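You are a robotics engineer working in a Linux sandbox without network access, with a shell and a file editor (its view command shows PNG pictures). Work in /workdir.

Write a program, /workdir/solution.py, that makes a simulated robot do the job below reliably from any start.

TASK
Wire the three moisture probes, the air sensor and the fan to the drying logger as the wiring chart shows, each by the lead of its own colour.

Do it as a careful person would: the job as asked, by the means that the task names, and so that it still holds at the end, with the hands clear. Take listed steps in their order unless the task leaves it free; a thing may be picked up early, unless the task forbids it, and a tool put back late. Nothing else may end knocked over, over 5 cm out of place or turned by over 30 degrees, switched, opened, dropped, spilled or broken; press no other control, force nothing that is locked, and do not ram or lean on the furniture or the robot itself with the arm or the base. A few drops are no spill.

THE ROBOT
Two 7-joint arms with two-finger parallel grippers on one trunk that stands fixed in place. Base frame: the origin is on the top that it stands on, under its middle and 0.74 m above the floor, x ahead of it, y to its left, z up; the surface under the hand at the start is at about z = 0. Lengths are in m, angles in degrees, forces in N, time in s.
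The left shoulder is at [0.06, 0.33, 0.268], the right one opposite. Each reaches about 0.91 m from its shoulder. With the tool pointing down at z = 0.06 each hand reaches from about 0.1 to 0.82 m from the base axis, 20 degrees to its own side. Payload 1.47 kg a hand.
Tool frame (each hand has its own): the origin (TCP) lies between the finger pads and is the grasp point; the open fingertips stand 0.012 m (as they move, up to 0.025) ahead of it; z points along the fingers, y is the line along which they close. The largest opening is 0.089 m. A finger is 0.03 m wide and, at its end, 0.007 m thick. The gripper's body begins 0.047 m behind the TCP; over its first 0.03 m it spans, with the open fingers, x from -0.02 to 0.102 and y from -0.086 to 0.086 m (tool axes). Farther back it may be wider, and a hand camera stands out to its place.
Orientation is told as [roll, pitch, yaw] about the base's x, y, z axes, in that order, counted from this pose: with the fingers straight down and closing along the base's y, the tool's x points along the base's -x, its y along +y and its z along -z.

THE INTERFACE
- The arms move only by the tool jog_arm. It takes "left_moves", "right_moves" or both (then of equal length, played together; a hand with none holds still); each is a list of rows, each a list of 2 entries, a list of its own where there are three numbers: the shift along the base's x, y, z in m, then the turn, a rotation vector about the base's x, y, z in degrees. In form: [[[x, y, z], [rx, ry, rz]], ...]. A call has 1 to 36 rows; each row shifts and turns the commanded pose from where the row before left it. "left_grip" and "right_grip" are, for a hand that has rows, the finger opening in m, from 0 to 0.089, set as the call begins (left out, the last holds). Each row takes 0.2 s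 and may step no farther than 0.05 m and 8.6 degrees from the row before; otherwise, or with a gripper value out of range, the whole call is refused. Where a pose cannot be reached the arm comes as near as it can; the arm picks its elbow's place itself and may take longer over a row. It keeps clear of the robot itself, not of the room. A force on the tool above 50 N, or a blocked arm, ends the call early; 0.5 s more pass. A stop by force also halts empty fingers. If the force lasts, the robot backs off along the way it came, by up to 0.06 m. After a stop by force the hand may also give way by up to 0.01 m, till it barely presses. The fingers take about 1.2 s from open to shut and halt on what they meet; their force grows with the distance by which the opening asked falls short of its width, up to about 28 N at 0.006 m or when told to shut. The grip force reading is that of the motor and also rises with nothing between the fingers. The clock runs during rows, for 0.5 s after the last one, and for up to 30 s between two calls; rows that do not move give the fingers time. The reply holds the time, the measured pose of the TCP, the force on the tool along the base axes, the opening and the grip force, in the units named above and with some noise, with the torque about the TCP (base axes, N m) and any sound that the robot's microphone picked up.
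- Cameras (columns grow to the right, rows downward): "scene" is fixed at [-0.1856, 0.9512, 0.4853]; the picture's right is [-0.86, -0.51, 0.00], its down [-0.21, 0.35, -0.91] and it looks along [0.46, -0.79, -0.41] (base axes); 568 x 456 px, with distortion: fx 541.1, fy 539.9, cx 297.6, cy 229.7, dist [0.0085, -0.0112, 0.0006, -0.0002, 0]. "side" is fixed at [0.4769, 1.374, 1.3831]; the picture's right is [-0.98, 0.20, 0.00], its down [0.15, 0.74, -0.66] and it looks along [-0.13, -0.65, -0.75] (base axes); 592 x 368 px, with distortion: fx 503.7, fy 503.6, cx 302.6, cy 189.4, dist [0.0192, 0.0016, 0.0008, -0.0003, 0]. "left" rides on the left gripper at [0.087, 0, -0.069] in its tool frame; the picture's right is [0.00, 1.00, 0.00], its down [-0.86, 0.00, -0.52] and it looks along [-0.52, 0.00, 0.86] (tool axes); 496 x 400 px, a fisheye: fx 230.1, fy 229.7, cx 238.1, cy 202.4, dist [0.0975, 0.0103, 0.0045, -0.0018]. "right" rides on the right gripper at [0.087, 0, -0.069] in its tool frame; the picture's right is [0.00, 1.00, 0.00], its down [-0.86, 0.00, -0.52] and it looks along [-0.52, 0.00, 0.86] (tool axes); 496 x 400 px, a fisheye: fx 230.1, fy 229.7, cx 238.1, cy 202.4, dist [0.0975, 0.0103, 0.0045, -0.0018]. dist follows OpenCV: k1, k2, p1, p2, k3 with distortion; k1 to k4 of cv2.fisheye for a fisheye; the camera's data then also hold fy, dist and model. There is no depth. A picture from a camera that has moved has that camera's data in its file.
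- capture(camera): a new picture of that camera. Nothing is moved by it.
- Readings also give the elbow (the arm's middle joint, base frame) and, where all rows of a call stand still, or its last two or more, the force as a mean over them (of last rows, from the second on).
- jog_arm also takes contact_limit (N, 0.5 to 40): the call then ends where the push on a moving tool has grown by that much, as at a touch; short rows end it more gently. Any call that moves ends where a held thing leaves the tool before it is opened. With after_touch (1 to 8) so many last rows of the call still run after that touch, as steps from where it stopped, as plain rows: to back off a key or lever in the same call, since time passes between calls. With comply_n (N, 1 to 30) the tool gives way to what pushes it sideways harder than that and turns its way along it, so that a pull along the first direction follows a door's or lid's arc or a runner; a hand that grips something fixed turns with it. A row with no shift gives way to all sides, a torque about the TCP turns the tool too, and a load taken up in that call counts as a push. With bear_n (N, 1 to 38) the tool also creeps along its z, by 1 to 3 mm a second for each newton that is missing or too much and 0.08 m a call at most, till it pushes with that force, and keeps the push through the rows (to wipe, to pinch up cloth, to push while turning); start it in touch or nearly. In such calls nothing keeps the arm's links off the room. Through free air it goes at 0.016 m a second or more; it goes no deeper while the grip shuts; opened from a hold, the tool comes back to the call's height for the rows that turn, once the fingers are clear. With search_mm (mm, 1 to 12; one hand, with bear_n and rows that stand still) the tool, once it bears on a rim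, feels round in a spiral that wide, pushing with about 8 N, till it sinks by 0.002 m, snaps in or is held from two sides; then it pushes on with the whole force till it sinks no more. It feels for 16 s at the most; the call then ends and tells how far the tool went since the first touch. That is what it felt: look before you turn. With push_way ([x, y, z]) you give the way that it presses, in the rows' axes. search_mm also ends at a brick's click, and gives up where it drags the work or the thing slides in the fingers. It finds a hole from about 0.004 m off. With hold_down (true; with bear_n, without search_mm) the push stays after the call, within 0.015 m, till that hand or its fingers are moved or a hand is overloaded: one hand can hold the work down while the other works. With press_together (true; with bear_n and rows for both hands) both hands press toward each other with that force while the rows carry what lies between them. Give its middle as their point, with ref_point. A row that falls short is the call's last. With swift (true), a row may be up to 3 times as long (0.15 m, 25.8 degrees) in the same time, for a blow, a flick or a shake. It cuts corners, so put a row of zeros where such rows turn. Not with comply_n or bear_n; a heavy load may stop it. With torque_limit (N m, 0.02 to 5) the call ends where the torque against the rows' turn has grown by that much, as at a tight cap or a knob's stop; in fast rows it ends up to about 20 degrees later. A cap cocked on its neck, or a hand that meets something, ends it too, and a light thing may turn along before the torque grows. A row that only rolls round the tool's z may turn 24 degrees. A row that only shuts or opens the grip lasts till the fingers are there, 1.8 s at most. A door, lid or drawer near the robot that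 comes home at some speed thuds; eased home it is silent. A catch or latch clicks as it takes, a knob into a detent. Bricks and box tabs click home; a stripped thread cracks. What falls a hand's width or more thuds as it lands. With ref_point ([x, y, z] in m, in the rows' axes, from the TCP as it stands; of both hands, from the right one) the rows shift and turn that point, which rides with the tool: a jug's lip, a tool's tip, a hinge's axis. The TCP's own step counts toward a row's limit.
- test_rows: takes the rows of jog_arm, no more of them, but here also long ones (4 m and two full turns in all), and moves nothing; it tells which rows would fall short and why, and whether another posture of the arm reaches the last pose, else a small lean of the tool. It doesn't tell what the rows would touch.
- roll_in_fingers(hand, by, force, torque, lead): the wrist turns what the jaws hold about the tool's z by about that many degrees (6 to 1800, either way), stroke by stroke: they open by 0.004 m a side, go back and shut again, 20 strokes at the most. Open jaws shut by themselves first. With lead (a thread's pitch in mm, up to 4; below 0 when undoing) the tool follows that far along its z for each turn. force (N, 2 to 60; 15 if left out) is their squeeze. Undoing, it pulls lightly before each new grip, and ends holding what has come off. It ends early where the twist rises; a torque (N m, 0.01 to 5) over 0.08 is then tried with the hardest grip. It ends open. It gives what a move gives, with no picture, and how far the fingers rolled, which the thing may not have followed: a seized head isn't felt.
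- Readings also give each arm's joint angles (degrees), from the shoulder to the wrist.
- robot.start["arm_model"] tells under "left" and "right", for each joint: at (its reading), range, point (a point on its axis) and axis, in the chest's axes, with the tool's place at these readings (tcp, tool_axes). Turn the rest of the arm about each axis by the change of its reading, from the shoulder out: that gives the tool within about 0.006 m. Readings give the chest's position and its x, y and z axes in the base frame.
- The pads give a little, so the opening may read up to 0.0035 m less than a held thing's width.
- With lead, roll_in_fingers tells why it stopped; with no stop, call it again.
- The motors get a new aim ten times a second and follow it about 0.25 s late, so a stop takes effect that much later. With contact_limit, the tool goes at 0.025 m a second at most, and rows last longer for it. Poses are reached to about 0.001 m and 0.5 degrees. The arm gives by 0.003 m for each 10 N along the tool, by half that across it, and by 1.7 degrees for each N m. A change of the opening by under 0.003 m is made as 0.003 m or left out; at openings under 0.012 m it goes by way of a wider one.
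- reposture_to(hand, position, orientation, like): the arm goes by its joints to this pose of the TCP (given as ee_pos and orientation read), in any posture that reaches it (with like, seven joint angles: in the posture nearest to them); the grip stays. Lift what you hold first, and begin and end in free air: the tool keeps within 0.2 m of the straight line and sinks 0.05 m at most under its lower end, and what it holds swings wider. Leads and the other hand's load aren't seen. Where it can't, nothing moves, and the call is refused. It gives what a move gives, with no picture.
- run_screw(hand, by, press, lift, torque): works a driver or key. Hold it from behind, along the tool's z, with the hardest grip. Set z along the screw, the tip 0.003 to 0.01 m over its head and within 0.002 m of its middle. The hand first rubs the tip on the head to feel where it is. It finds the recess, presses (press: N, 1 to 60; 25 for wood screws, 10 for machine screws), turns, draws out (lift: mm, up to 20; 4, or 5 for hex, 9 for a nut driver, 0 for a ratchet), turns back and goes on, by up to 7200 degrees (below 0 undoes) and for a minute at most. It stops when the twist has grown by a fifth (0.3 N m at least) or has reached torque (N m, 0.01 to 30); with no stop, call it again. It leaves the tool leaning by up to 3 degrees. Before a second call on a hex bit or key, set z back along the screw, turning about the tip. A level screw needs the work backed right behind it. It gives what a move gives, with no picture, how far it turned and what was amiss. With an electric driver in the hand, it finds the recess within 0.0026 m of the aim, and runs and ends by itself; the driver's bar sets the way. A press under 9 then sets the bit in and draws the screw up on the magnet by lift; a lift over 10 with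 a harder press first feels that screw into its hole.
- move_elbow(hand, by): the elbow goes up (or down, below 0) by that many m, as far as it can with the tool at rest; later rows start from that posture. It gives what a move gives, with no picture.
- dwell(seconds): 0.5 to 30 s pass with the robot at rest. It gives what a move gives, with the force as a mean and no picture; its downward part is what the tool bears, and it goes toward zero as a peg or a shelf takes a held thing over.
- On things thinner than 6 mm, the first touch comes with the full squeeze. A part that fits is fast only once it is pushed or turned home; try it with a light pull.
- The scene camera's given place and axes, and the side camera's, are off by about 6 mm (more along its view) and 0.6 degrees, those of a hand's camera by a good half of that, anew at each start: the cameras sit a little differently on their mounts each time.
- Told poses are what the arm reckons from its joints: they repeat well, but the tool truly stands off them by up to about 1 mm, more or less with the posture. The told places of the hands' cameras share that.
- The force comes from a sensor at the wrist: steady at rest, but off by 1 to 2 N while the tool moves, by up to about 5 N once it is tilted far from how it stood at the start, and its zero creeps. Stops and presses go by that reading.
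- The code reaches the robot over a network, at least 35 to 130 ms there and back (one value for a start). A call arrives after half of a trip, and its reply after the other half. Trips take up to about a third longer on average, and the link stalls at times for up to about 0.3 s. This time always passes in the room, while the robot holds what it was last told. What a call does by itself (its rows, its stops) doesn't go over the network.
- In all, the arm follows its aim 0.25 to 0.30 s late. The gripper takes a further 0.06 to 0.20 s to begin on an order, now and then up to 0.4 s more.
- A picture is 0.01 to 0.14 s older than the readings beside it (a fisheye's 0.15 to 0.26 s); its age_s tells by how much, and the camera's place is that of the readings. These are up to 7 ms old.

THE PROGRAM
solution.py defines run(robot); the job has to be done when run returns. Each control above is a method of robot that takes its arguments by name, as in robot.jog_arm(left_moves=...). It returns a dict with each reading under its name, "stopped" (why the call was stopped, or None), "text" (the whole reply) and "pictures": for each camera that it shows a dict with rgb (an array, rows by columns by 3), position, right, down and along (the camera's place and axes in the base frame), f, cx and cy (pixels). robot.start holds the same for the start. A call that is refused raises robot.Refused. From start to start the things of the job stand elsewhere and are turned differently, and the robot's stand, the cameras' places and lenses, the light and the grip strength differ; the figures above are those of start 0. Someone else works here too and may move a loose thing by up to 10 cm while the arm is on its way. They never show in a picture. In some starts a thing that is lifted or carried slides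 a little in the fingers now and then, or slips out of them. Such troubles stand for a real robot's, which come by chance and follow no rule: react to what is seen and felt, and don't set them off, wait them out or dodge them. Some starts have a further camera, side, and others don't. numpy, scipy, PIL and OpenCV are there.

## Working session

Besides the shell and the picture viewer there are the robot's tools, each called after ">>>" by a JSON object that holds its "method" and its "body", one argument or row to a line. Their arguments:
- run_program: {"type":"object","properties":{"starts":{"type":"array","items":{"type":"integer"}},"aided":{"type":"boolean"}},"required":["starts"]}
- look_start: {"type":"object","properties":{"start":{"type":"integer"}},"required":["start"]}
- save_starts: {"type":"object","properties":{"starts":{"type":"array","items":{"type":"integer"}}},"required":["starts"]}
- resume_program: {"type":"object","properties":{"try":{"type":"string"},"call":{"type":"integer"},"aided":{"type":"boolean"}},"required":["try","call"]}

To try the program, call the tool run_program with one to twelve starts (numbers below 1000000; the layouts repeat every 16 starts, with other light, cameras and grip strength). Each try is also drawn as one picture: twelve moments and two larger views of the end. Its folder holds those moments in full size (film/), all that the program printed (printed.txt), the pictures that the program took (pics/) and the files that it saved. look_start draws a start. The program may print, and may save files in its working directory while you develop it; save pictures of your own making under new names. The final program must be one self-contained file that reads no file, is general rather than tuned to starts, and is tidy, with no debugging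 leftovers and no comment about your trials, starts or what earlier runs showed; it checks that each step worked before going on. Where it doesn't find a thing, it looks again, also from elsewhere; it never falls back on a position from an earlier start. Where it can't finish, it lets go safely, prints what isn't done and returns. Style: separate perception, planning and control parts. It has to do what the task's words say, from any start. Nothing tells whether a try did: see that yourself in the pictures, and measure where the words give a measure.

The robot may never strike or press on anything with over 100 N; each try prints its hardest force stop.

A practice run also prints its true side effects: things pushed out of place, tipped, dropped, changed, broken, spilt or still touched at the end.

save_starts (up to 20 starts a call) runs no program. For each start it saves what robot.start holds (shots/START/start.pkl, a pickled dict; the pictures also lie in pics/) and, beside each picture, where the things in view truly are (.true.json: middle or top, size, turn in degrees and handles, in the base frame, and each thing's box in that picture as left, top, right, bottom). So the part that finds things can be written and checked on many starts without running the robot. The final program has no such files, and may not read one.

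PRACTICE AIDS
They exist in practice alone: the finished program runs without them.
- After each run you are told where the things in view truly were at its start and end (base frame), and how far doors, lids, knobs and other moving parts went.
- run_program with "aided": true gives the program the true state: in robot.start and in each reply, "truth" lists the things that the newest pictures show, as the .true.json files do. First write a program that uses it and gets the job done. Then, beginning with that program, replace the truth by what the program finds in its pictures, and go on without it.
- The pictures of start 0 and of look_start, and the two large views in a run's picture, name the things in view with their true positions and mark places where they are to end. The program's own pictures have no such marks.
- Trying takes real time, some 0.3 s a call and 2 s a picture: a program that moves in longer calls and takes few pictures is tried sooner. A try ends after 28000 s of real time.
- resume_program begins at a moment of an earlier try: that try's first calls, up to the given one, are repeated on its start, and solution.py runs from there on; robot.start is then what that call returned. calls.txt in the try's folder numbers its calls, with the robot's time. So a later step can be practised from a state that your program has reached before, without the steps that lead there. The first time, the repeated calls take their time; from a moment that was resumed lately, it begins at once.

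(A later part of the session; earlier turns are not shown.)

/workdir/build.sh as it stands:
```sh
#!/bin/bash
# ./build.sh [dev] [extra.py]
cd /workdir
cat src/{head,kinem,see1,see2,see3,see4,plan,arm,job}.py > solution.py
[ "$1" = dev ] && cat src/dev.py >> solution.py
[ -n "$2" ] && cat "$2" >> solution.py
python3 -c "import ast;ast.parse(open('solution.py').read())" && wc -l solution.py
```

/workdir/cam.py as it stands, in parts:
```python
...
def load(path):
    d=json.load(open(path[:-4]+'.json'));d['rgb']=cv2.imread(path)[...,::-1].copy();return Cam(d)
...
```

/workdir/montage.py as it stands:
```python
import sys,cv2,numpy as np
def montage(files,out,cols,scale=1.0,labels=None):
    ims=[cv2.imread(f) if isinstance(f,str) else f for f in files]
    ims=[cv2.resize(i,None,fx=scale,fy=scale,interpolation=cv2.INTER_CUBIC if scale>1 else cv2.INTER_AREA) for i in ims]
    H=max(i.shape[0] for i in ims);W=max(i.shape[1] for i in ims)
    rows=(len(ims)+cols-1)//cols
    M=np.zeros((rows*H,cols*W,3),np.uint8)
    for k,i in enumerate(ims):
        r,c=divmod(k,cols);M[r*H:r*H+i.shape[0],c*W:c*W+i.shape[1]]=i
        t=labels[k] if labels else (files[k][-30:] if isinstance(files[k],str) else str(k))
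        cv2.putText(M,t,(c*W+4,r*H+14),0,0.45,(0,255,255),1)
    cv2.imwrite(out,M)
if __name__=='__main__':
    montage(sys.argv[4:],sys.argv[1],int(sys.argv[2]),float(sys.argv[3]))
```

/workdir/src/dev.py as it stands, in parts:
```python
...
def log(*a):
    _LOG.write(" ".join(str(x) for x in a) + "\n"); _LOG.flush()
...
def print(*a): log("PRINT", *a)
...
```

>>> {"method": "run_program", "body": {
  "starts": [16,17,18,19,20,25,27,30]
}}

```text
start 16: the program ran to its end; ended at 149 s after 107 calls; force stops 0; side effects: none; picture: runs/011_start16/film.png
truly, at the start (base frame, m): blue lead middle [0.164, 0.521, 0.003]; blue plug middle [0.256, 0.596, 0.007], turned -83.0 degrees; blue plug middle [0.271, 0.471, 0.007], turned -83.0 degrees; white lead middle [0.226, 0.359, 0.003]; white plug middle [0.319, 0.432, 0.007], turned -84.0 degrees; white plug middle [0.332, 0.307, 0.007], turned -84.0 degrees; red lead middle [0.214, 0.202, 0.003]; red plug middle [0.316, 0.263, 0.007], turned -91.0 degrees; red plug middle [0.312, 0.137, 0.007], turned -91.0 degrees; black lead middle [0.147, 0.05, 0.003]; black plug middle [0.235, 0.115, 0.007], turned -89.0 degrees; black plug middle [0.238, -0.011, 0.007], turned -89.0 degrees; yellow lead middle [0.352, -0.121, 0.003]; yellow plug middle [0.474, -0.076, 0.007], turned -108.0 degrees; yellow plug middle [0.436, -0.196, 0.007], turned -108.0 degrees; wiring chart middle [0.67, 0.048, 0.169], turned -88.0 degrees
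truly, at the end (base frame, m): blue lead middle [0.164, 0.521, 0.003]; blue plug middle [0.256, 0.596, 0.007], turned -83.0 degrees; blue plug middle [0.271, 0.471, 0.007], turned -83.0 degrees; white lead middle [0.226, 0.359, 0.003]; white plug middle [0.319, 0.432, 0.007], turned -84.0 degrees; white plug middle [0.332, 0.307, 0.007], turned -84.0 degrees; red lead middle [0.214, 0.202, 0.003]; red plug middle [0.316, 0.263, 0.007], turned -91.0 degrees; red plug middle [0.312, 0.137, 0.007], turned -91.0 degrees; black lead middle [0.147, 0.05, 0.003]; black plug middle [0.235, 0.115, 0.007], turned -89.0 degrees; black plug middle [0.238, -0.011, 0.007], turned -89.0 degrees; yellow lead middle [0.352, -0.121, 0.003]; yellow plug middle [0.474, -0.076, 0.007], turned -108.0 degrees; yellow plug middle [0.436, -0.196, 0.007], turned -108.0 degrees

start 17: the program ran to its end; ended at 161 s after 112 calls; force stops 0; side effects: none; picture: runs/011_start17/film.png
truly, at the start (base frame, m): blue lead middle [0.256, 0.405, 0.003]; blue plug middle [0.365, 0.45, 0.007], turned -100.0 degrees; blue plug middle [0.344, 0.326, 0.007], turned -100.0 degrees; white lead middle [0.187, 0.192, 0.003]; white plug middle [0.296, 0.237, 0.007], turned -100.0 degrees; white plug middle [0.275, 0.113, 0.007], turned -100.0 degrees; red lead middle [0.252, -0.052, 0.004]; red plug middle [0.35, -0.028, 0.007], turned -96.0 degrees; red plug middle [0.337, -0.154, 0.007], turned -96.0 degrees; black lead middle [0.197, -0.14, 0.003]; black plug middle [0.3, -0.103, 0.007], turned -105.0 degrees; black plug middle [0.267, -0.225, 0.007], turned -105.0 degrees; yellow lead middle [0.231, -0.345, 0.003]; yellow plug middle [0.337, -0.292, 0.007], turned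 -96.0 degrees; yellow plug middle [0.324, -0.418, 0.007], turned -96.0 degrees; wiring chart middle [0.647, -0.097, 0.169], turned -89.0 degrees
truly, at the end (base frame, m): blue lead middle [0.256, 0.405, 0.003]; blue plug middle [0.365, 0.45, 0.007], turned -100.0 degrees; blue plug middle [0.344, 0.326, 0.007], turned -100.0 degrees; white lead middle [0.187, 0.192, 0.003]; white plug middle [0.296, 0.237, 0.007], turned -100.0 degrees; white plug middle [0.275, 0.113, 0.007], turned -100.0 degrees; red lead middle [0.252, -0.052, 0.004]; red plug middle [0.35, -0.028, 0.007], turned -96.0 degrees; red plug middle [0.337, -0.154, 0.007], turned -96.0 degrees; black lead middle [0.197, -0.14, 0.003]; black plug middle [0.3, -0.103, 0.007], turned -105.0 degrees; black plug middle [0.267, -0.225, 0.007], turned -105.0 degrees; yellow lead middle [0.231, -0.345, 0.003]; yellow plug middle [0.337, -0.292, 0.007], turned -96.0 degrees; yellow plug middle [0.324, -0.418, 0.007], turned -96.0 degrees

start 18: the program ran to its end; ended at 265 s after 187 calls; force stops 0; side effects: none; picture: runs/011_start18/film.png
truly, at the start (base frame, m): blue lead middle [0.164, 0.027, 0.003]; blue plug middle [0.256, 0.102, 0.007], turned -83.0 degrees; blue plug middle [0.271, -0.023, 0.007], turned -83.0 degrees; white lead middle [0.187, -0.145, 0.003]; white plug middle [0.284, -0.077, 0.007], turned -87.0 degrees; white plug middle [0.291, -0.202, 0.007], turned -87.0 degrees; red lead middle [0.208, -0.303, 0.003]; red plug middle [0.306, -0.236, 0.007], turned -88.0 degrees; red plug middle [0.31, -0.362, 0.007], turned -88.0 degrees; black lead middle [0.213, -0.511, 0.005]; black plug middle [0.278, -0.424, 0.007], turned -71.0 degrees;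 black plug middle [0.32, -0.543, 0.008], turned -73.0 degrees; yellow lead middle [0.219, -0.609, 0.003]; yellow plug middle [0.337, -0.609, 0.007], turned -124.0 degrees; yellow plug middle [0.27, -0.717, 0.007], turned -123.0 degrees; wiring chart middle [0.638, -0.453, 0.169], turned -99.0 degrees
truly, at the end (base frame, m): blue lead middle [0.164, 0.027, 0.003]; blue plug middle [0.256, 0.102, 0.007], turned -83.0 degrees; blue plug middle [0.271, -0.023, 0.007], turned -83.0 degrees; white lead middle [0.187, -0.145, 0.003]; white plug middle [0.284, -0.077, 0.007], turned -87.0 degrees; white plug middle [0.291, -0.202, 0.007], turned -87.0 degrees; red lead middle [0.208, -0.303, 0.003]; red plug middle [0.306, -0.236, 0.007], turned -88.0 degrees; red plug middle [0.31, -0.362, 0.007], turned -88.0 degrees; black lead middle [0.213, -0.511, 0.005]; black plug middle [0.278, -0.424, 0.007], turned -71.0 degrees; black plug middle [0.32, -0.543, 0.008], turned -73.0 degrees; yellow lead middle [0.219, -0.609, 0.003]; yellow plug middle [0.337, -0.609, 0.007], turned -124.0 degrees; yellow plug middle [0.27, -0.717, 0.007], turned -123.0 degrees; wiring chart middle [0.638, -0.453, 0.169], turned -99.0 degrees

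start 19: the program ran to its end; ended at 145 s after 108 calls; force stops 0; side effects: none; picture: runs/011_start19/film.png
truly, at the start (base frame, m): blue lead middle [0.21, 0.203, 0.003]; blue plug middle [0.284, 0.295, 0.007], turned -71.0 degrees; blue plug middle [0.326, 0.176, 0.007], turned -71.0 degrees; white lead middle [0.251, 0.058, 0.003]; white plug middle [0.349, 0.124, 0.007], turned -88.0 degrees; white plug middle [0.353, -0.002, 0.007], turned -88.0 degrees; red lead middle [0.189, -0.093, 0.003]; red plug middle [0.294, -0.039, 0.007], turned -95.0 degrees; red plug middle [0.283, -0.165, 0.007], turned -95.0 degrees; black lead middle [0.244, -0.211, 0.004]; black plug middle [0.352, -0.12, 0.007], turned -120.0 degrees; black plug middle [0.28, -0.3, 0.007], turned -161.0 degrees; yellow lead middle [0.165, -0.469, 0.003]; yellow plug middle [0.265, -0.406, 0.007], turned -90.0 degrees; yellow plug middle [0.265, -0.532, 0.007], turned -90.0 degrees; wiring chart middle [0.619, -0.297, 0.169], turned -99.0 degrees
truly, at the end (base frame, m): blue lead middle [0.21, 0.203, 0.003]; blue plug middle [0.284, 0.295, 0.007], turned -71.0 degrees; blue plug middle [0.326, 0.176, 0.007], turned -71.0 degrees; white lead middle [0.251, 0.058, 0.003]; white plug middle [0.349, 0.124, 0.007], turned -88.0 degrees; white plug middle [0.353, -0.002, 0.007], turned -88.0 degrees; red lead middle [0.189, -0.093, 0.003]; red plug middle [0.294, -0.039, 0.007], turned -95.0 degrees; red plug middle [0.283, -0.165, 0.007], turned -95.0 degrees; black lead middle [0.244, -0.211, 0.004]; black plug middle [0.352, -0.12, 0.007], turned -120.0 degrees; black plug middle [0.28, -0.3, 0.007], turned -161.0 degrees; yellow lead middle [0.165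, -0.469, 0.003]; yellow plug middle [0.265, -0.406, 0.007], turned -90.0 degrees; yellow plug middle [0.265, -0.532, 0.007], turned -90.0 degrees

start 20: the program ran to its end; ended at 144 s after 110 calls; force stops 0; side effects: none; picture: runs/011_start20/film.png
truly, at the start (base frame, m): blue lead middle [0.262, 0.417, 0.003]; blue plug middle [0.377, 0.445, 0.007], turned -108.0 degrees; blue plug middle [0.338, 0.326, 0.007], turned -108.0 degrees; white lead middle [0.189, 0.172, 0.003]; white plug middle [0.291, 0.231, 0.007], turned -92.0 degrees; white plug middle [0.287, 0.105, 0.007], turned -92.0 degrees; red lead middle [0.232, 0.016, 0.003]; red plug middle [0.335, 0.066, 0.007], turned -96.0 degrees; red plug middle [0.328, -0.058, 0.007], turned -98.0 degrees; black lead middle [0.228, -0.042, 0.003]; black plug middle [0.319, 0.021, 0.007], turned -88.0 degrees; black plug middle [0.316, -0.104, 0.007], turned -91.0 degrees; yellow lead middle [0.206, -0.19, 0.003]; yellow plug middle [0.324, -0.181, 0.007], turned -118.0 degrees; yellow plug middle [0.265, -0.292, 0.007], turned -118.0 degrees; wiring chart middle [0.621, -0.082, 0.169], turned -106.0 degrees
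truly, at the end (base frame, m): blue lead middle [0.262, 0.417, 0.003]; blue plug middle [0.377, 0.445, 0.007], turned -108.0 degrees; blue plug middle [0.338, 0.326, 0.007], turned -108.0 degrees; white lead middle [0.189, 0.172, 0.003]; white plug middle [0.291, 0.231, 0.007], turned -92.0 degrees; white plug middle [0.287, 0.105, 0.007], turned -92.0 degrees; red lead middle [0.232, 0.016, 0.003]; red plug middle [0.335, 0.066, 0.007], turned -96.0 degrees; red plug middle [0.328, -0.058, 0.007], turned -98.0 degrees; black lead middle [0.228, -0.042, 0.003]; black plug middle [0.319, 0.021, 0.007], turned -88.0 degrees; black plug middle [0.316, -0.104, 0.007], turned -91.0 degrees; yellow lead middle [0.206, -0.19, 0.003]; yellow plug middle [0.324, -0.181, 0.007], turned -118.0 degrees; yellow plug middle [0.265, -0.292, 0.007], turned -118.0 degrees

start 25: the program ran to its end; ended at 161 s after 108 calls; force stops 0; side effects: none; picture: runs/011_start25/film.png
truly, at the start (base frame, m): blue lead middle [0.136, 0.578, 0.003]; blue plug middle [0.254, 0.584, 0.007], turned -119.0 degrees; blue plug middle [0.193, 0.474, 0.007], turned -119.0 degrees; white lead middle [0.23, 0.369, 0.003]; white plug middle [0.328, 0.435, 0.007], turned -88.0 degrees; white plug middle [0.332, 0.309, 0.007], turned -88.0 degrees; red lead middle [0.219, 0.095, 0.003]; red plug middle [0.318, 0.159, 0.007], turned -90.0 degrees; red plug middle [0.32, 0.032, 0.007], turned -89.0 degrees; black lead middle [0.265, 0.127, 0.004]; black plug middle [0.348, 0.2, 0.007], turned -83.0 degrees; black plug middle [0.362, 0.074, 0.007], turned -84.0 degrees; yellow lead middle [0.138, -0.115, 0.003]; yellow plug middle [0.246, -0.065, 0.007], turned -97.0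 degrees; yellow plug middle [0.229, -0.19, 0.007], turned -97.0 degrees; wiring chart middle [0.633, 0.026, 0.169], turned -84.0 degrees
truly, at the end (base frame, m): blue lead middle [0.136, 0.578, 0.003]; blue plug middle [0.254, 0.584, 0.007], turned -119.0 degrees; blue plug middle [0.193, 0.474, 0.007], turned -119.0 degrees; white lead middle [0.23, 0.369, 0.003]; white plug middle [0.328, 0.435, 0.007], turned -88.0 degrees; white plug middle [0.332, 0.309, 0.007], turned -88.0 degrees; red lead middle [0.219, 0.095, 0.003]; red plug middle [0.318, 0.159, 0.007], turned -90.0 degrees; red plug middle [0.32, 0.032, 0.007], turned -89.0 degrees; black lead middle [0.265, 0.127, 0.004]; black plug middle [0.348, 0.2, 0.007], turned -83.0 degrees; black plug middle [0.362, 0.074, 0.007], turned -84.0 degrees; yellow lead middle [0.138, -0.115, 0.003]; yellow plug middle [0.246, -0.065, 0.007], turned -97.0 degrees; yellow plug middle [0.229, -0.19, 0.007], turned -97.0 degrees

start 27: the program ran to its end; ended at 178 s after 118 calls; force stops 0; side effects: none; picture: runs/011_start27/film.png
truly, at the start (base frame, m): blue lead middle [0.238, 0.228, 0.003]; blue plug middle [0.356, 0.235, 0.007], turned -119.0 degrees; blue plug middle [0.295, 0.125, 0.007], turned -119.0 degrees; white lead middle [0.166, -0.005, 0.003]; white plug middle [0.275, 0.042, 0.007], turned -99.0 degrees; white plug middle [0.256, -0.082, 0.007], turned -99.0 degrees; red lead middle [0.22, -0.191, 0.003]; red plug middle [0.319, -0.126, 0.007], turned -89.0 degrees; red plug middle [0.321, -0.252, 0.007], turned -89.0 degrees; black lead middle [0.229, -0.388, 0.003]; black plug middle [0.312, -0.316, 0.007], turned -84.0 degrees; black plug middle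 [0.325, -0.442, 0.007], turned -84.0 degrees; yellow lead middle [0.127, -0.501, 0.003]; yellow plug middle [0.241, -0.476, 0.007], turned -109.0 degrees; yellow plug middle [0.203, -0.589, 0.007], turned -107.0 degrees; wiring chart middle [0.624, -0.368, 0.169], turned -100.0 degrees
truly, at the end (base frame, m): blue lead middle [0.238, 0.228, 0.003]; blue plug middle [0.356, 0.235, 0.007], turned -119.0 degrees; blue plug middle [0.295, 0.125, 0.007], turned -119.0 degrees; white lead middle [0.166, -0.005, 0.003]; white plug middle [0.275, 0.042, 0.007], turned -99.0 degrees; white plug middle [0.256, -0.082, 0.007], turned -99.0 degrees; red lead middle [0.22, -0.191, 0.003]; red plug middle [0.319, -0.126, 0.007], turned -89.0 degrees; red plug middle [0.321, -0.252, 0.007], turned -89.0 degrees; black lead middle [0.229, -0.388, 0.003]; black plug middle [0.312, -0.316, 0.007], turned -84.0 degrees; black plug middle [0.325, -0.442, 0.007], turned -84.0 degrees; yellow lead middle [0.127, -0.501, 0.003]; yellow plug middle [0.241, -0.476, 0.007], turned -109.0 degrees; yellow plug middle [0.203, -0.589, 0.007], turned -107.0 degrees

start 30: the program ran to its end; ended at 181 s after 116 calls; force stops 0; side effects: none; picture: runs/011_start30/film.png
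truly, at the start (base frame, m): blue lead middle [0.123, 0.031, 0.003]; blue plug middle [0.214, 0.106, 0.007], turned -83.0 degrees; blue plug middle [0.231, -0.019, 0.007], turned -83.0 degrees; white lead middle [0.189, -0.147, 0.003]; white plug middle [0.283, -0.074, 0.007], turned -84.0 degrees; white plug middle [0.296, -0.2, 0.007], turned -84.0 degrees; red lead middle [0.217, -0.305, 0.003]; red plug middle [0.314, -0.236, 0.007], turned -87.0 degrees; red plug middle [0.321, -0.362, 0.007], turned -87.0 degrees; black lead middle [0.151, -0.486, 0.003]; black plug middle [0.21, -0.394, 0.007], turned -68.0 degrees; black plug middle [0.258, -0.51, 0.007], turned -68.0 degrees; yellow lead middle [0.277, -0.75, 0.003]; yellow plug middle [0.343, -0.652, 0.007], turned -66.0 degrees; yellow plug middle [0.394, -0.767, 0.007], turned -66.0 degrees
truly, at the end (base frame, m): blue lead middle [0.123, 0.031, 0.003]; blue plug middle [0.214, 0.106, 0.007], turned -83.0 degrees; blue plug middle [0.231, -0.019, 0.007], turned -83.0 degrees; white lead middle [0.189, -0.147, 0.003]; white plug middle [0.283, -0.074, 0.007], turned -84.0 degrees; white plug middle [0.296, -0.2, 0.007], turned -84.0 degrees; red lead middle [0.217, -0.305, 0.003]; red plug middle [0.314, -0.236, 0.007], turned -87.0 degrees; red plug middle [0.321, -0.362, 0.007], turned -87.0 degrees; black lead middle [0.151, -0.486, 0.003]; black plug middle [0.21, -0.394, 0.007], turned -68.0 degrees; black plug middle [0.258, -0.51, 0.007], turned -68.0 degrees; yellow lead middle [0.277, -0.75, 0.003]; yellow plug middle [0.343, -0.652, 0.007], turned -66.0 degrees; yellow plug middle [0.394, -0.767, 0.007], turned -66.0 degrees
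```

```bash
cd /workdir && wc -l src/*.py | tr '\n' ' '; echo; for d in runs/011_*; do echo $d $(grep -E "^(CHART|PRINT|CPU|Trace)|REFUSED" $d/log.txt | cut -c1-120 | tr '\n' '|'); done; python3 - <<'EOF'
import pickle,glob,numpy as np
for d in sorted(glob.glob('runs/011_*')):
    try:b=pickle.load(open(d+'/bench.pkl','rb'))
    except Exception as e:print(d,'none');continue
    M=np.array([s['mouth'] for s in b['sockets']]);rel=np.array([.38,.285,.19,.088,.044,0,-.044,-.088,-.2,-.32])
    e=(M-np.c_[np.full(10,.4),rel+round(M[5,1],1),np.full(10,.045)])*1000
    print(d[-2:],e.mean(0).round(1),np.abs(e).max(0).round(1))
EOF
python3 montage.py tmp/m.png 4 0.85 $(for s in 16 18 20 27; do ls runs/011_start$s/pics/*.png | tail -3 | head -2; done)
```

```text
  231 src/arm.py    67 src/dev.py    10 src/head.py   209 src/job.py   160 src/kinem.py   237 src/plan.py   165 src/see1.py   120 src/see2.py   122 src/see3.py   121 src/see4.py  1442 total 
runs/011_start16 CHART -0.16 [1, 0, 2, 3, 4]|CHART -0.06 [1, 0, 2, 3, 4]|CHART -0.26 [1, 0, 2, 3, 4]|PRINT Not wired: the red, blue, yellow, white, black lead(s).|CPU 3.485245774|
runs/011_start17 CHART -0.16 [1, 0, 2, 3, 4]|CHART -0.06 [1, 0, 2, 3, 4]|CHART -0.26 [1, 0, 2, 3, 4]|PRINT Not wired: the red, blue, yellow, white, black lead(s).|CPU 3.717560962|
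runs/011_start18 CHART -0.16 [1, 0, 2, 3, 4]|CHART -0.06 [1, 0, 2, 3, 4]|CHART -0.26 [1, 0, 2, 3, 4]|PRINT Not wired: the red, blue, yellow, white, black lead(s).|CPU 7.835433565|
runs/011_start19 CHART -0.16 [1, 0, 2, 3, 4]|CHART -0.06 None|CHART -0.26 [1, 0, 2, 3, 4]|PRINT Not wired: the red, blue, yellow, white, black lead(s).|CPU 3.513631272|
runs/011_start20 CHART -0.16 [1, 0, 2, 3, 4]|CHART -0.06 None|CHART -0.26 [1, 0, 2, 3, 4]|PRINT Not wired: the red, blue, yellow, white, black lead(s).|CPU 3.68168728|
runs/011_start25 CHART -0.16 [1, 0, 2, 3, 4]|CHART -0.06 [1, 0, 2, 3, 4]|CHART -0.26 [1, 0, 2, 3, 4]|PRINT Not wired: the red, blue, yellow, white, black lead(s).|CPU 3.697214572|
runs/011_start27 CHART -0.16 [1, 0, 2, 3, 4]|CHART -0.06 None|CHART -0.26 [1, 0, 2, 3, 4]|PRINT Not wired: the red, blue, yellow, white, black lead(s).|CPU 4.264310785|
runs/011_start30 CHART -0.16 [1, 0, 2, 3, 4]|CHART -0.06 [1, 0, 2, 3, 4]|CHART -0.26 [1, 0, 2, 3, 4]|PRINT Not wired: the red, blue, yellow, white, black lead(s).|CPU 3.9741376|
16 [-1.  -0.6 -0. ] [1.4 0.8 0.5]
17 [-0.5  0.7  0.1] [0.7 1.4 1.1]
18 [-1.   0.9 -0. ] [1.3 0.9 0.3]
19 [-0.4 -0.5  0. ] [1.1 0.7 0.5]
20 [ 0.5 -0.7 -0. ] [0.7 0.8 0.3]
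25 [-0.4  0.1  0. ] [0.4 0.4 0.2]
27 [-0.1  0.9 -0. ] [0.4 1.2 0.3]
30 [ 0.1 -0.6  0. ] [0.2 0.7 0.1]
```

View /workdir/tmp/m.png

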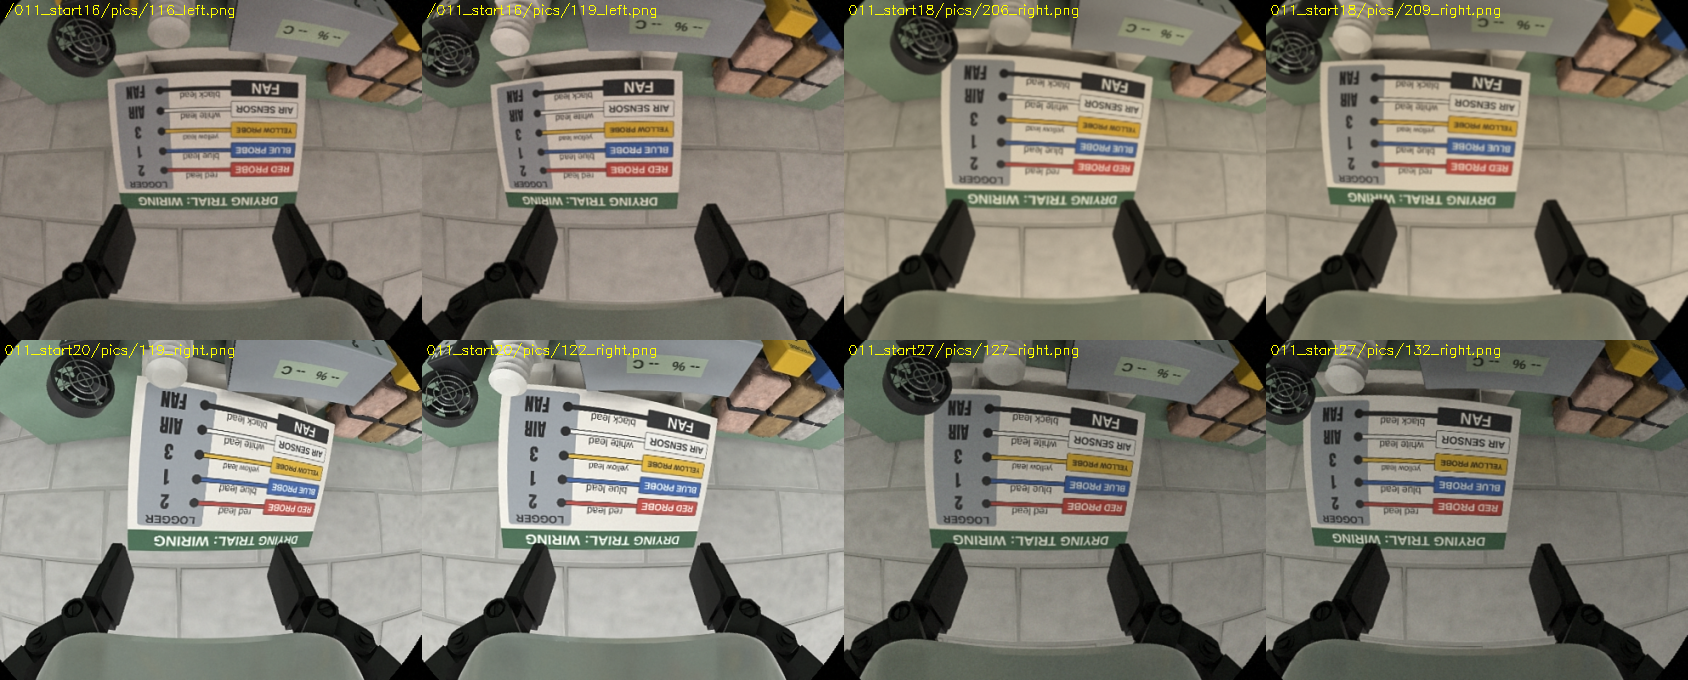

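```bash
cd /workdir && ./build.sh dev
```

```text
1442 solution.py
```

>>> {"method": "run_program", "body": {
  "starts": [16,17,18,23,24]
}}

```text
start 16: the program ran to its end; ended at 2632 s after 1421 calls; force stops 0; side effects: none; picture: runs/012_start16/film.png
truly, at the start (base frame, m): blue lead middle [0.164, 0.521, 0.003]; blue plug middle [0.256, 0.596, 0.007], turned -83.0 degrees; blue plug middle [0.271, 0.471, 0.007], turned -83.0 degrees; white lead middle [0.226, 0.359, 0.003]; white plug middle [0.319, 0.432, 0.007], turned -84.0 degrees; white plug middle [0.332, 0.307, 0.007], turned -84.0 degrees; red lead middle [0.214, 0.202, 0.003]; red plug middle [0.316, 0.263, 0.007], turned -91.0 degrees; red plug middle [0.312, 0.137, 0.007], turned -91.0 degrees; black lead middle [0.147, 0.05, 0.003]; black plug middle [0.235, 0.115, 0.007], turned -89.0 degrees; black plug middle [0.238, -0.011, 0.007], turned -89.0 degrees; yellow lead middle [0.352, -0.121, 0.003]; yellow plug middle [0.474, -0.076, 0.007], turned -108.0 degrees; yellow plug middle [0.436, -0.196, 0.007], turned -108.0 degrees; wiring chart middle [0.67, 0.048, 0.169], turned -88.0 degrees
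truly, at the end (base frame, m): blue lead middle [0.298, 0.393, 0.017]; blue plug middle [0.394, 0.485, 0.045], turned -90.0 degrees; blue plug middle [0.395, 0.288, 0.045], turned -90.0 degrees; white lead middle [0.303, 0.056, 0.026]; white plug middle [0.394, 0.0, 0.045], turned -90.0 degrees; white plug middle [0.394, 0.156, 0.045], turned -90.0 degrees; red lead middle [0.301, 0.445, 0.018]; red plug middle [0.394, 0.244, 0.045], turned -90.0 degrees; red plug middle [0.394, 0.58, 0.045], turned -90.0 degrees; black lead middle [0.3, -0.003, 0.014]; black plug middle [0.385, 0.112, 0.045], turned -90.0 degrees; black plug middle [0.384, -0.12, 0.044], turned -91.0 degrees; yellow lead middle [0.289, 0.323, 0.035]; yellow plug middle [0.395, 0.39, 0.045], turned 90.0 degrees; yellow plug middle [0.394, 0.2, 0.045], turned -90.0 degrees

start 17: the program ran to its end; ended at 2810 s after 1544 calls; force stops 0; side effects: none; picture: runs/012_start17/film.png
truly, at the start (base frame, m): blue lead middle [0.256, 0.405, 0.003]; blue plug middle [0.365, 0.45, 0.007], turned -100.0 degrees; blue plug middle [0.344, 0.326, 0.007], turned -100.0 degrees; white lead middle [0.187, 0.192, 0.003]; white plug middle [0.296, 0.237, 0.007], turned -100.0 degrees; white plug middle [0.275, 0.113, 0.007], turned -100.0 degrees; red lead middle [0.252, -0.052, 0.004]; red plug middle [0.35, -0.028, 0.007], turned -96.0 degrees; red plug middle [0.337, -0.154, 0.007], turned -96.0 degrees; black lead middle [0.197, -0.14, 0.003]; black plug middle [0.3, -0.103, 0.007], turned -105.0 degrees; black plug middle [0.267, -0.225, 0.007], turned -105.0 degrees; yellow lead middle [0.231, -0.345, 0.003]; yellow plug middle [0.337, -0.292, 0.007], turned -96.0 degrees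; yellow plug middle [0.324, -0.418, 0.007], turned -96.0 degrees; wiring chart middle [0.647, -0.097, 0.169], turned -89.0 degrees
truly, at the end (base frame, m): blue lead middle [0.294, 0.186, 0.019]; blue plug middle [0.394, 0.088, 0.045], turned -90.0 degrees; blue plug middle [0.394, 0.285, 0.045], turned 90.0 degrees; white lead middle [0.301, -0.089, 0.034]; white plug middle [0.394, -0.2, 0.045], turned -90.0 degrees; white plug middle [0.394, -0.044, 0.045], turned -90.0 degrees; red lead middle [0.293, 0.232, 0.033]; red plug middle [0.394, 0.38, 0.045], turned 90.0 degrees; red plug middle [0.395, 0.044, 0.045], turned -90.0 degrees; black lead middle [0.298, -0.154, 0.032]; black plug middle [0.383, -0.087, 0.044], turned -91.0 degrees; black plug middle [0.383, -0.32, 0.045], turned -92.0 degrees; yellow lead middle [0.29, 0.027, 0.041]; yellow plug middle [0.394, 0.19, 0.045], turned 90.0 degrees; yellow plug middle [0.395, 0.0, 0.045], turned -90.0 degrees

start 18: the program ran to its end; ended at 3949 s after 2232 calls; force stops 0; side effects: none; picture: runs/012_start18/film.png
truly, at the start (base frame, m): blue lead middle [0.164, 0.027, 0.003]; blue plug middle [0.256, 0.102, 0.007], turned -83.0 degrees; blue plug middle [0.271, -0.023, 0.007], turned -83.0 degrees; white lead middle [0.187, -0.145, 0.003]; white plug middle [0.284, -0.077, 0.007], turned -87.0 degrees; white plug middle [0.291, -0.202, 0.007], turned -87.0 degrees; red lead middle [0.208, -0.303, 0.003]; red plug middle [0.306, -0.236, 0.007], turned -88.0 degrees; red plug middle [0.31, -0.362, 0.007], turned -88.0 degrees; black lead middle [0.213, -0.511, 0.005]; black plug middle [0.278, -0.424, 0.007], turned -71.0 degrees; black plug middle [0.32, -0.543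, 0.008], turned -73.0 degrees; yellow lead middle [0.219, -0.609, 0.003]; yellow plug middle [0.337, -0.609, 0.007], turned -124.0 degrees; yellow plug middle [0.27, -0.717, 0.007], turned -123.0 degrees; wiring chart middle [0.638, -0.453, 0.169], turned -99.0 degrees
truly, at the end (base frame, m): blue lead middle [0.3, -0.152, 0.016]; blue plug middle [0.395, -0.212, 0.045], turned -90.0 degrees; blue plug middle [0.394, -0.015, 0.045], turned -90.0 degrees; white lead middle [0.3, -0.46, 0.038]; white plug middle [0.394, -0.344, 0.045], turned -90.0 degrees; white plug middle [0.394, -0.5, 0.045], turned -90.0 degrees; red lead middle [0.287, -0.078, 0.024]; red plug middle [0.394, -0.256, 0.045], turned -90.0 degrees; red plug middle [0.395, 0.08, 0.045], turned 90.0 degrees; black lead middle [0.314, -0.495, 0.023]; black plug middle [0.385, -0.62, 0.045], turned -90.0 degrees; black plug middle [0.384, -0.387, 0.045], turned -93.0 degrees; yellow lead middle [0.339, -0.297, 0.05]; yellow plug middle [0.395, -0.11, 0.045], turned -89.0 degrees; yellow plug middle [0.394, -0.3, 0.045], turned -90.0 degrees; wiring chart middle [0.638, -0.453, 0.169], turned -99.0 degrees

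start 23: the program ran to its end; ended at 3235 s after 1812 calls; force stops 0; side effects: none; picture: runs/012_start23/film.png
truly, at the start (base frame, m): blue lead middle [0.115, 0.533, 0.003]; blue plug middle [0.219, 0.588, 0.007], turned -95.0 degrees; blue plug middle [0.209, 0.462, 0.007], turned -95.0 degrees; white lead middle [0.226, 0.392, 0.003]; white plug middle [0.344, 0.435, 0.007], turned -112.0 degrees; white plug middle [0.297, 0.319, 0.007], turned -112.0 degrees; red lead middle [0.216, 0.204, 0.003]; red plug middle [0.321, 0.252, 0.007], turned -93.0 degrees; red plug middle [0.313, 0.135, 0.007], turned -98.0 degrees; black lead middle [0.213, 0.109, 0.003]; black plug middle [0.309, 0.155, 0.007], turned -104.0 degrees; black plug middle [0.299, 0.034, 0.007], turned -95.0 degrees; yellow lead middle [0.255, -0.139, 0.003]; yellow plug middle [0.348, -0.066, 0.007], turned -84.0 degrees; yellow plug middle [0.361, -0.191, 0.007], turned -84.0 degrees; wiring chart middle [0.666, 0.047, 0.169], turned -93.0 degrees
truly, at the end (base frame, m): blue lead middle [0.302, 0.399, 0.017]; blue plug middle [0.395, 0.485, 0.045], turned -90.0 degrees; blue plug middle [0.393, 0.288, 0.045], turned -90.0 degrees; white lead middle [0.289, 0.075, 0.033]; white plug middle [0.394, 0.156, 0.045], turned -90.0 degrees; white plug middle [0.394, 0.0, 0.045], turned 90.0 degrees; red lead middle [0.285, 0.43, 0.03]; red plug middle [0.395, 0.244, 0.045], turned -90.0 degrees; red plug middle [0.394, 0.58, 0.045], turned -90.0 degrees; black lead middle [0.295, 0.035, 0.028]; black plug middle [0.38, -0.119, 0.042], turned 88.0 degrees; black plug middle [0.384, 0.112, 0.045], turned -90.0 degrees; yellow lead middle [0.328, 0.202, 0.049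]; yellow plug middle [0.394, 0.39, 0.045], turned 91.0 degrees; yellow plug middle [0.394, 0.2, 0.045], turned -90.0 degrees

start 24: the program ran to its end; ended at 2424 s after 1316 calls; force stops 0; side effects: none; picture: runs/012_start24/film.png
truly, at the start (base frame, m): blue lead middle [0.244, 0.402, 0.003]; blue plug middle [0.348, 0.457, 0.007], turned -94.0 degrees; blue plug middle [0.339, 0.331, 0.007], turned -94.0 degrees; white lead middle [0.216, 0.168, 0.003]; white plug middle [0.301, 0.25, 0.007], turned -78.0 degrees; white plug middle [0.327, 0.127, 0.007], turned -78.0 degrees; red lead middle [0.236, 0.008, 0.003]; red plug middle [0.331, 0.078, 0.007], turned -86.0 degrees; red plug middle [0.341, -0.048, 0.007], turned -86.0 degrees; black lead middle [0.167, -0.124, 0.003]; black plug middle [0.239, -0.042, 0.007], turned -76.0 degrees; black plug middle [0.269, -0.164, 0.007], turned -76.0 degrees; yellow lead middle [0.224, -0.363, 0.003]; yellow plug middle [0.336, -0.322, 0.007], turned -102.0 degrees; yellow plug middle [0.309, -0.446, 0.007], turned -102.0 degrees; wiring chart middle [0.625, -0.117, 0.169], turned -86.0 degrees
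truly, at the end (base frame, m): blue lead middle [0.293, 0.116, 0.039]; blue plug middle [0.394, 0.088, 0.045], turned -90.0 degrees; blue plug middle [0.395, 0.285, 0.045], turned -90.0 degrees; white lead middle [0.295, -0.092, 0.027]; white plug middle [0.393, -0.2, 0.045], turned 89.0 degrees; white plug middle [0.395, -0.044, 0.045], turned -90.0 degrees; red lead middle [0.282, 0.188, 0.031]; red plug middle [0.395, 0.38, 0.045], turned 90.0 degrees; red plug middle [0.393, 0.044, 0.045], turned -90.0 degrees; black lead middle [0.304, -0.249, 0.015]; black plug middle [0.385, -0.32, 0.045], turned -90.0 degrees; black plug middle [0.383, -0.088, 0.044], turned -89.0 degrees; yellow lead middle [0.295, 0.098, 0.027]; yellow plug middle [0.394, 0.19, 0.045], turned 90.0 degrees; yellow plug middle [0.394, 0.0, 0.045], turned -90.0 degrees
```

```bash
cd /workdir && cat > brief.py <<'EOF'
import sys,re,glob
# compact story of each try
for d in sorted(sum([glob.glob('runs/'+a+'*') for a in sys.argv[1:]],[])):
    out=[];cur=None
    for l in open(d+'/log.txt'):
        w=l.split()
        if not w:continue
        if w[0]=='MOVE':
            k={'plug':'P','shift':'S','tow':'T','press':'R'}[w[2]];c=w[4] if k=='P' else w[3];a=w[5] if k=='P' else w[4]
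            dev=re.search(r"to \('(\w+)'",l)
            out.append('%d %s:%s/%s%s%s'%(float(w[1]),k,c[:3],a[0],'>'+dev.group(1)[0] if dev else '','H' if 'hang' in l else ''))
        elif w[0]=='PRINT':
            t=' '.join(w[1:]).replace('Trying again: ','')
            out.append('!'+t[:70]) if not t.startswith('All five') else out.append('DONE')
        elif w[0]=='PUSHED':out[-1]+=' [%s %s %s]'%(w[2][0],w[5],re.search(r'\[\s*(\S+)',l).group(1))
        elif w[0]=='ENTERED':out[-1]+=' e'+w[2]
        elif w[0].startswith('Trace'):out.append('CRASH')
        elif 'pop' in l or 'thud' in l:out.append('<%s>'%('pop' if 'pop' in l else 'thud'))
    print(d[5:],' | '.join(out));print()
EOF
python3 brief.py 012_start17 012_start23 012_start24
```

```text
012_start17 184 P:bla/r>l e3.2 [T 10.1 -8.1] | 276 P:bla/r>b | !something lies under the fingers at the black plug. | 356 S:bla/r | 440 S:bla/l | 508 P:bla/r>b | !the right arm fell short. | 565 P:whi/l>l e8.9 [T 32.1 -15.1] | 685 P:whi/r>w e11.9 [F 31.9 -11.4] [T 3.2 -14.9] | 845 P:bla/r>b | !there is no room for the fingers at the black plug. | 908 P:blu/l>b | !the blue plug did not find its socket. | <thud> | 1052 P:blu/l>l e9.0 [T 30.9 -11.2] | 1182 P:blu/l>b e11.2 [T 31.2 -14.1] | 1308 P:yel/r>l e6.7 [T 32.5 -11.] | 1430 P:yel/r>y e11.1 [T 29.8 -11.4] | 1561 S:red/r | !there is no room for the fingers at the red plug. | 1631 S:red/r | !the right hand was held up: stopped in row 3 (right hand): the force o | 1717 P:red/r>lH | !there is no room for the fingers at the red plug. | 1779 T:bla/r | !something lies under the fingers at the black cable. | 1845 T:bla/l | !something lies under the fingers at the black cable. | 1902 S:bla/r | !the black plug is not where it was seen. | 1954 S:bla/l | !the black plug is not where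 it was seen. | 2006 P:red/l>lH | !there is no room for the fingers at the red plug. | 2064 T:bla/r | !something lies under the fingers at the black cable. | 2123 T:red/l | 2205 P:red/r>lH e11.7 [T 32.4 -17.3] | 2381 P:red/l>r e11.3 [T 31.2 -14.7] | 2535 T:bla/l | !something lies under the fingers at the black cable. | 2592 T:bla/r | 2676 P:bla/r>b e4.0 [T 11.4 -14.] | DONE

012_start23 175 P:bla/l>lH e3.1 [T 10.3 -10.1] | 341 P:bla/r>b e2.3 [F 12.8 -19.3] [F -11.7 -0.7] | 467 R:bla/r>b [F -12.1 -0.] | 541 R:bla/l>b [F -12.3 -0.2] | 603 P:whi/l>l e11.8 [T 31.4 -17.1] | 735 P:whi/l>w e11.3 [T 32.2 -16.3] | 861 P:blu/l>b e11.5 [T 32.0 -15.4] | 985 S:blu/l | !A view is left out: reposture_to was refused: it found no way there; n | 1066 S:blu/l | 1145 P:red/l>l e11.2 [T 32.2 -9.1] | 1260 S:red/l | !there is no room for the fingers at the red plug. | 1318 P:yel/r>l e11.4 [T 31.8 -9.7] | 1446 P:yel/l>y e11.7 [T 30.7 -16.8] | 1579 S:blu/l | 1652 P:blu/l>l e11.4 [T 30.2 -9.4] | 1791 S:red/r | !there is no room for the fingers at the red plug. | 1854 R:bla/r>b [F -12.7 0.2] | 1930 T:red/l | 2019 S:red/r | 2097 P:red/l>r e11.8 [T 32.1 -16.6] | 2239 R:bla/l>b [F -12.3 0.1] | 2301 R:bla/r>b [F -11.8 0.3] | 2367 R:bla/l>b [F -12.2 -0.1] | 2429 R:bla/r>b [F -13.0 0.1] | 2496 R:bla/l>b [F -12.0 -0.3] | 2558 R:bla/r>b [F -12.1 0.1] | 2624 R:bla/l>b [F -12.6 0.] | 2685 R:bla/r>b [F -12.4 0.] | 2749 R:bla/l>b [F -12.4 -0.] | 2811 R:bla/r>b [F -11.7 0.2] | 2877 R:bla/l>b [F -12.1 0.] | 2940 R:bla/r>b [F -12.8 0.3] | 3007 R:bla/l>b [F -12.0 -0.1] | 3069 R:bla/r>b [F -11.9 -0.1] | 3137 R:bla/l>b [F -11.7 -0.2] | 3198 R:bla/r>b [F -12.3 -0.2] | !Not wired: the black lead(s).

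012_start24 172 P:yel/r>l e11.3 [F 31.1 -17.] [T 5.2 -16.6] | 333 P:yel/r>y e11.3 [F 32.3 -8.9] [T 4.7 -11.6] | 474 P:bla/r>l e3.5 [F 11.1 -9.] [T -16.0 -5.6] | 583 S:bla/r | 659 P:bla/r>b | !reposture_to was refused: it found no way there; nothing moved. | 714 S:bla/r | 793 P:bla/r>b e3.2 [T 11.9 -15.5] | 900 P:blu/l>b e11.2 [T 32.9 -12.9] | 1010 P:blu/l>l e10.8 [T 31.0 -14.8] | 1142 P:red/r>lH e11.0 [F 31.6 -10.] [T 4.8 -10.4] | 1315 P:red/l>r e11.3 [T 31.6 -16.7] | 1452 S:whi/l | !the left hand was held up: stopped in row 1 (left hand): the force on  | 1529 S:whi/r | !something lies under the fingers at the white plug. | 1580 S:whi/r | !something lies under the fingers at the white plug. | 1634 T:whi/r | 1725 T:whi/l | 1805 P:whi/r>lH | !there is no room for the fingers at the white plug. | 1855 P:whi/r>wH | !there is no room for the fingers at the white plug. | 1907 S:whi/l | 1979 P:whi/l>lH | !reposture_to was refused: it found no way there; nothing moved. | <thud> | 2099 P:whi/r>lH e8.8 [F 31.7 -14.9] [T 6.1 -15.4] | 2290 P:whi/r>w e10.3 [F 31.9 -11.4] [T 4.5 -5.9] | DONE
```

```bash
cd /workdir && python3 montage.py tmp/m.png 3 1.0 $(ls runs/012_start17/map*.png | head -18); grep -E "^(MOVE|CLOSE|SURVEY|TAKEN)" runs/012_start17/log.txt | cut -c1-150 | grep -v SURVEY | head -24
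```

```text
MOVE 184.3 plug in black right lean 0.0 at [ 0.2966 -0.102   0.026 ] to ('logger', array([ 0.3993, -0.0876,  0.0454]))  [ 0.3508 -0.0876  0.0641]
CLOSE black [ 0.302  -0.1036  0.0073] -16.0 0.92 0
TAKEN -0.8 0.0144
MOVE 276.0 plug in black right lean 22.0 at [ 0.2546 -0.2211  0.0298] to ('black', array([ 0.3995, -0.3192,  0.0458]))  [ 0.3427 -0.3192  0.0683]
CLOSE black [ 0.2695 -0.2246  0.0073] -16.0 0.85 0
MOVE 356.9 shift black right lean 0.0 at [ 0.2636 -0.2236  0.026 ] to None  [0.2755 0.0504 0.026 ]
CLOSE black [ 0.2685 -0.2251  0.0073] -14.0 0.93 0
TAKEN -0.4 0.014
MOVE 440.4 shift black left lean 0.0 at [0.2736 0.0464 0.026 ] to None  [0.2855 0.1704 0.026 ]
CLOSE black [0.2775 0.0479 0.0073] 14.0 0.93 1
TAKEN 4.1 0.0144
MOVE 508.4 plug in black right lean 22.0 at [0.2718 0.1609 0.0298] to ('black', array([ 0.3995, -0.3192,  0.0458]))  [ 0.3427 -0.3192  0.0683]
MOVE 565.9 plug in white left lean 0.0 at [0.2601 0.1156 0.026 ] to ('logger', array([ 0.3995, -0.0436,  0.0451]))  [ 0.3305 -0.0436  0.0638]
CLOSE white [0.267  0.1149 0.0073] -10.0 1.04 0
TAKEN 0.7 0.0144
MOVE 685.8 plug in white right lean 14.0 at [0.278  0.226  0.0289] to ('white', array([ 0.3995, -0.1994,  0.0456]))  [ 0.3249 -0.1994  0.0673]
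CLOSE white [0.288  0.2334 0.0073] 36.0 1.02 0
TAKEN -1.49 0.014
MOVE 845.2 plug in black right lean 22.0 at [0.3096 0.0245 0.0298] to ('black', array([ 0.3995, -0.3192,  0.0458]))  [ 0.3427 -0.3192  0.0683]
CLOSE black [0.3215 0.0364 0.0073] 40.0 0.92 1
MOVE 908.4 plug in blue left lean 0.0 at [0.3291 0.3296 0.026 ] to ('blue', array([0.3996, 0.2862, 0.0447]))  [0.3306 0.2862 0.0635]
CLOSE blue [0.335  0.3284 0.0073] -10.0 1.02 0
TAKEN 0.6 0.0144
MOVE 1052.3 plug in blue left lean 0.0 at [0.3486 0.4482 0.026 ] to ('logger', array([0.3995, 0.0884, 0.0447]))  [0.3305 0.0884 0.0635]
```

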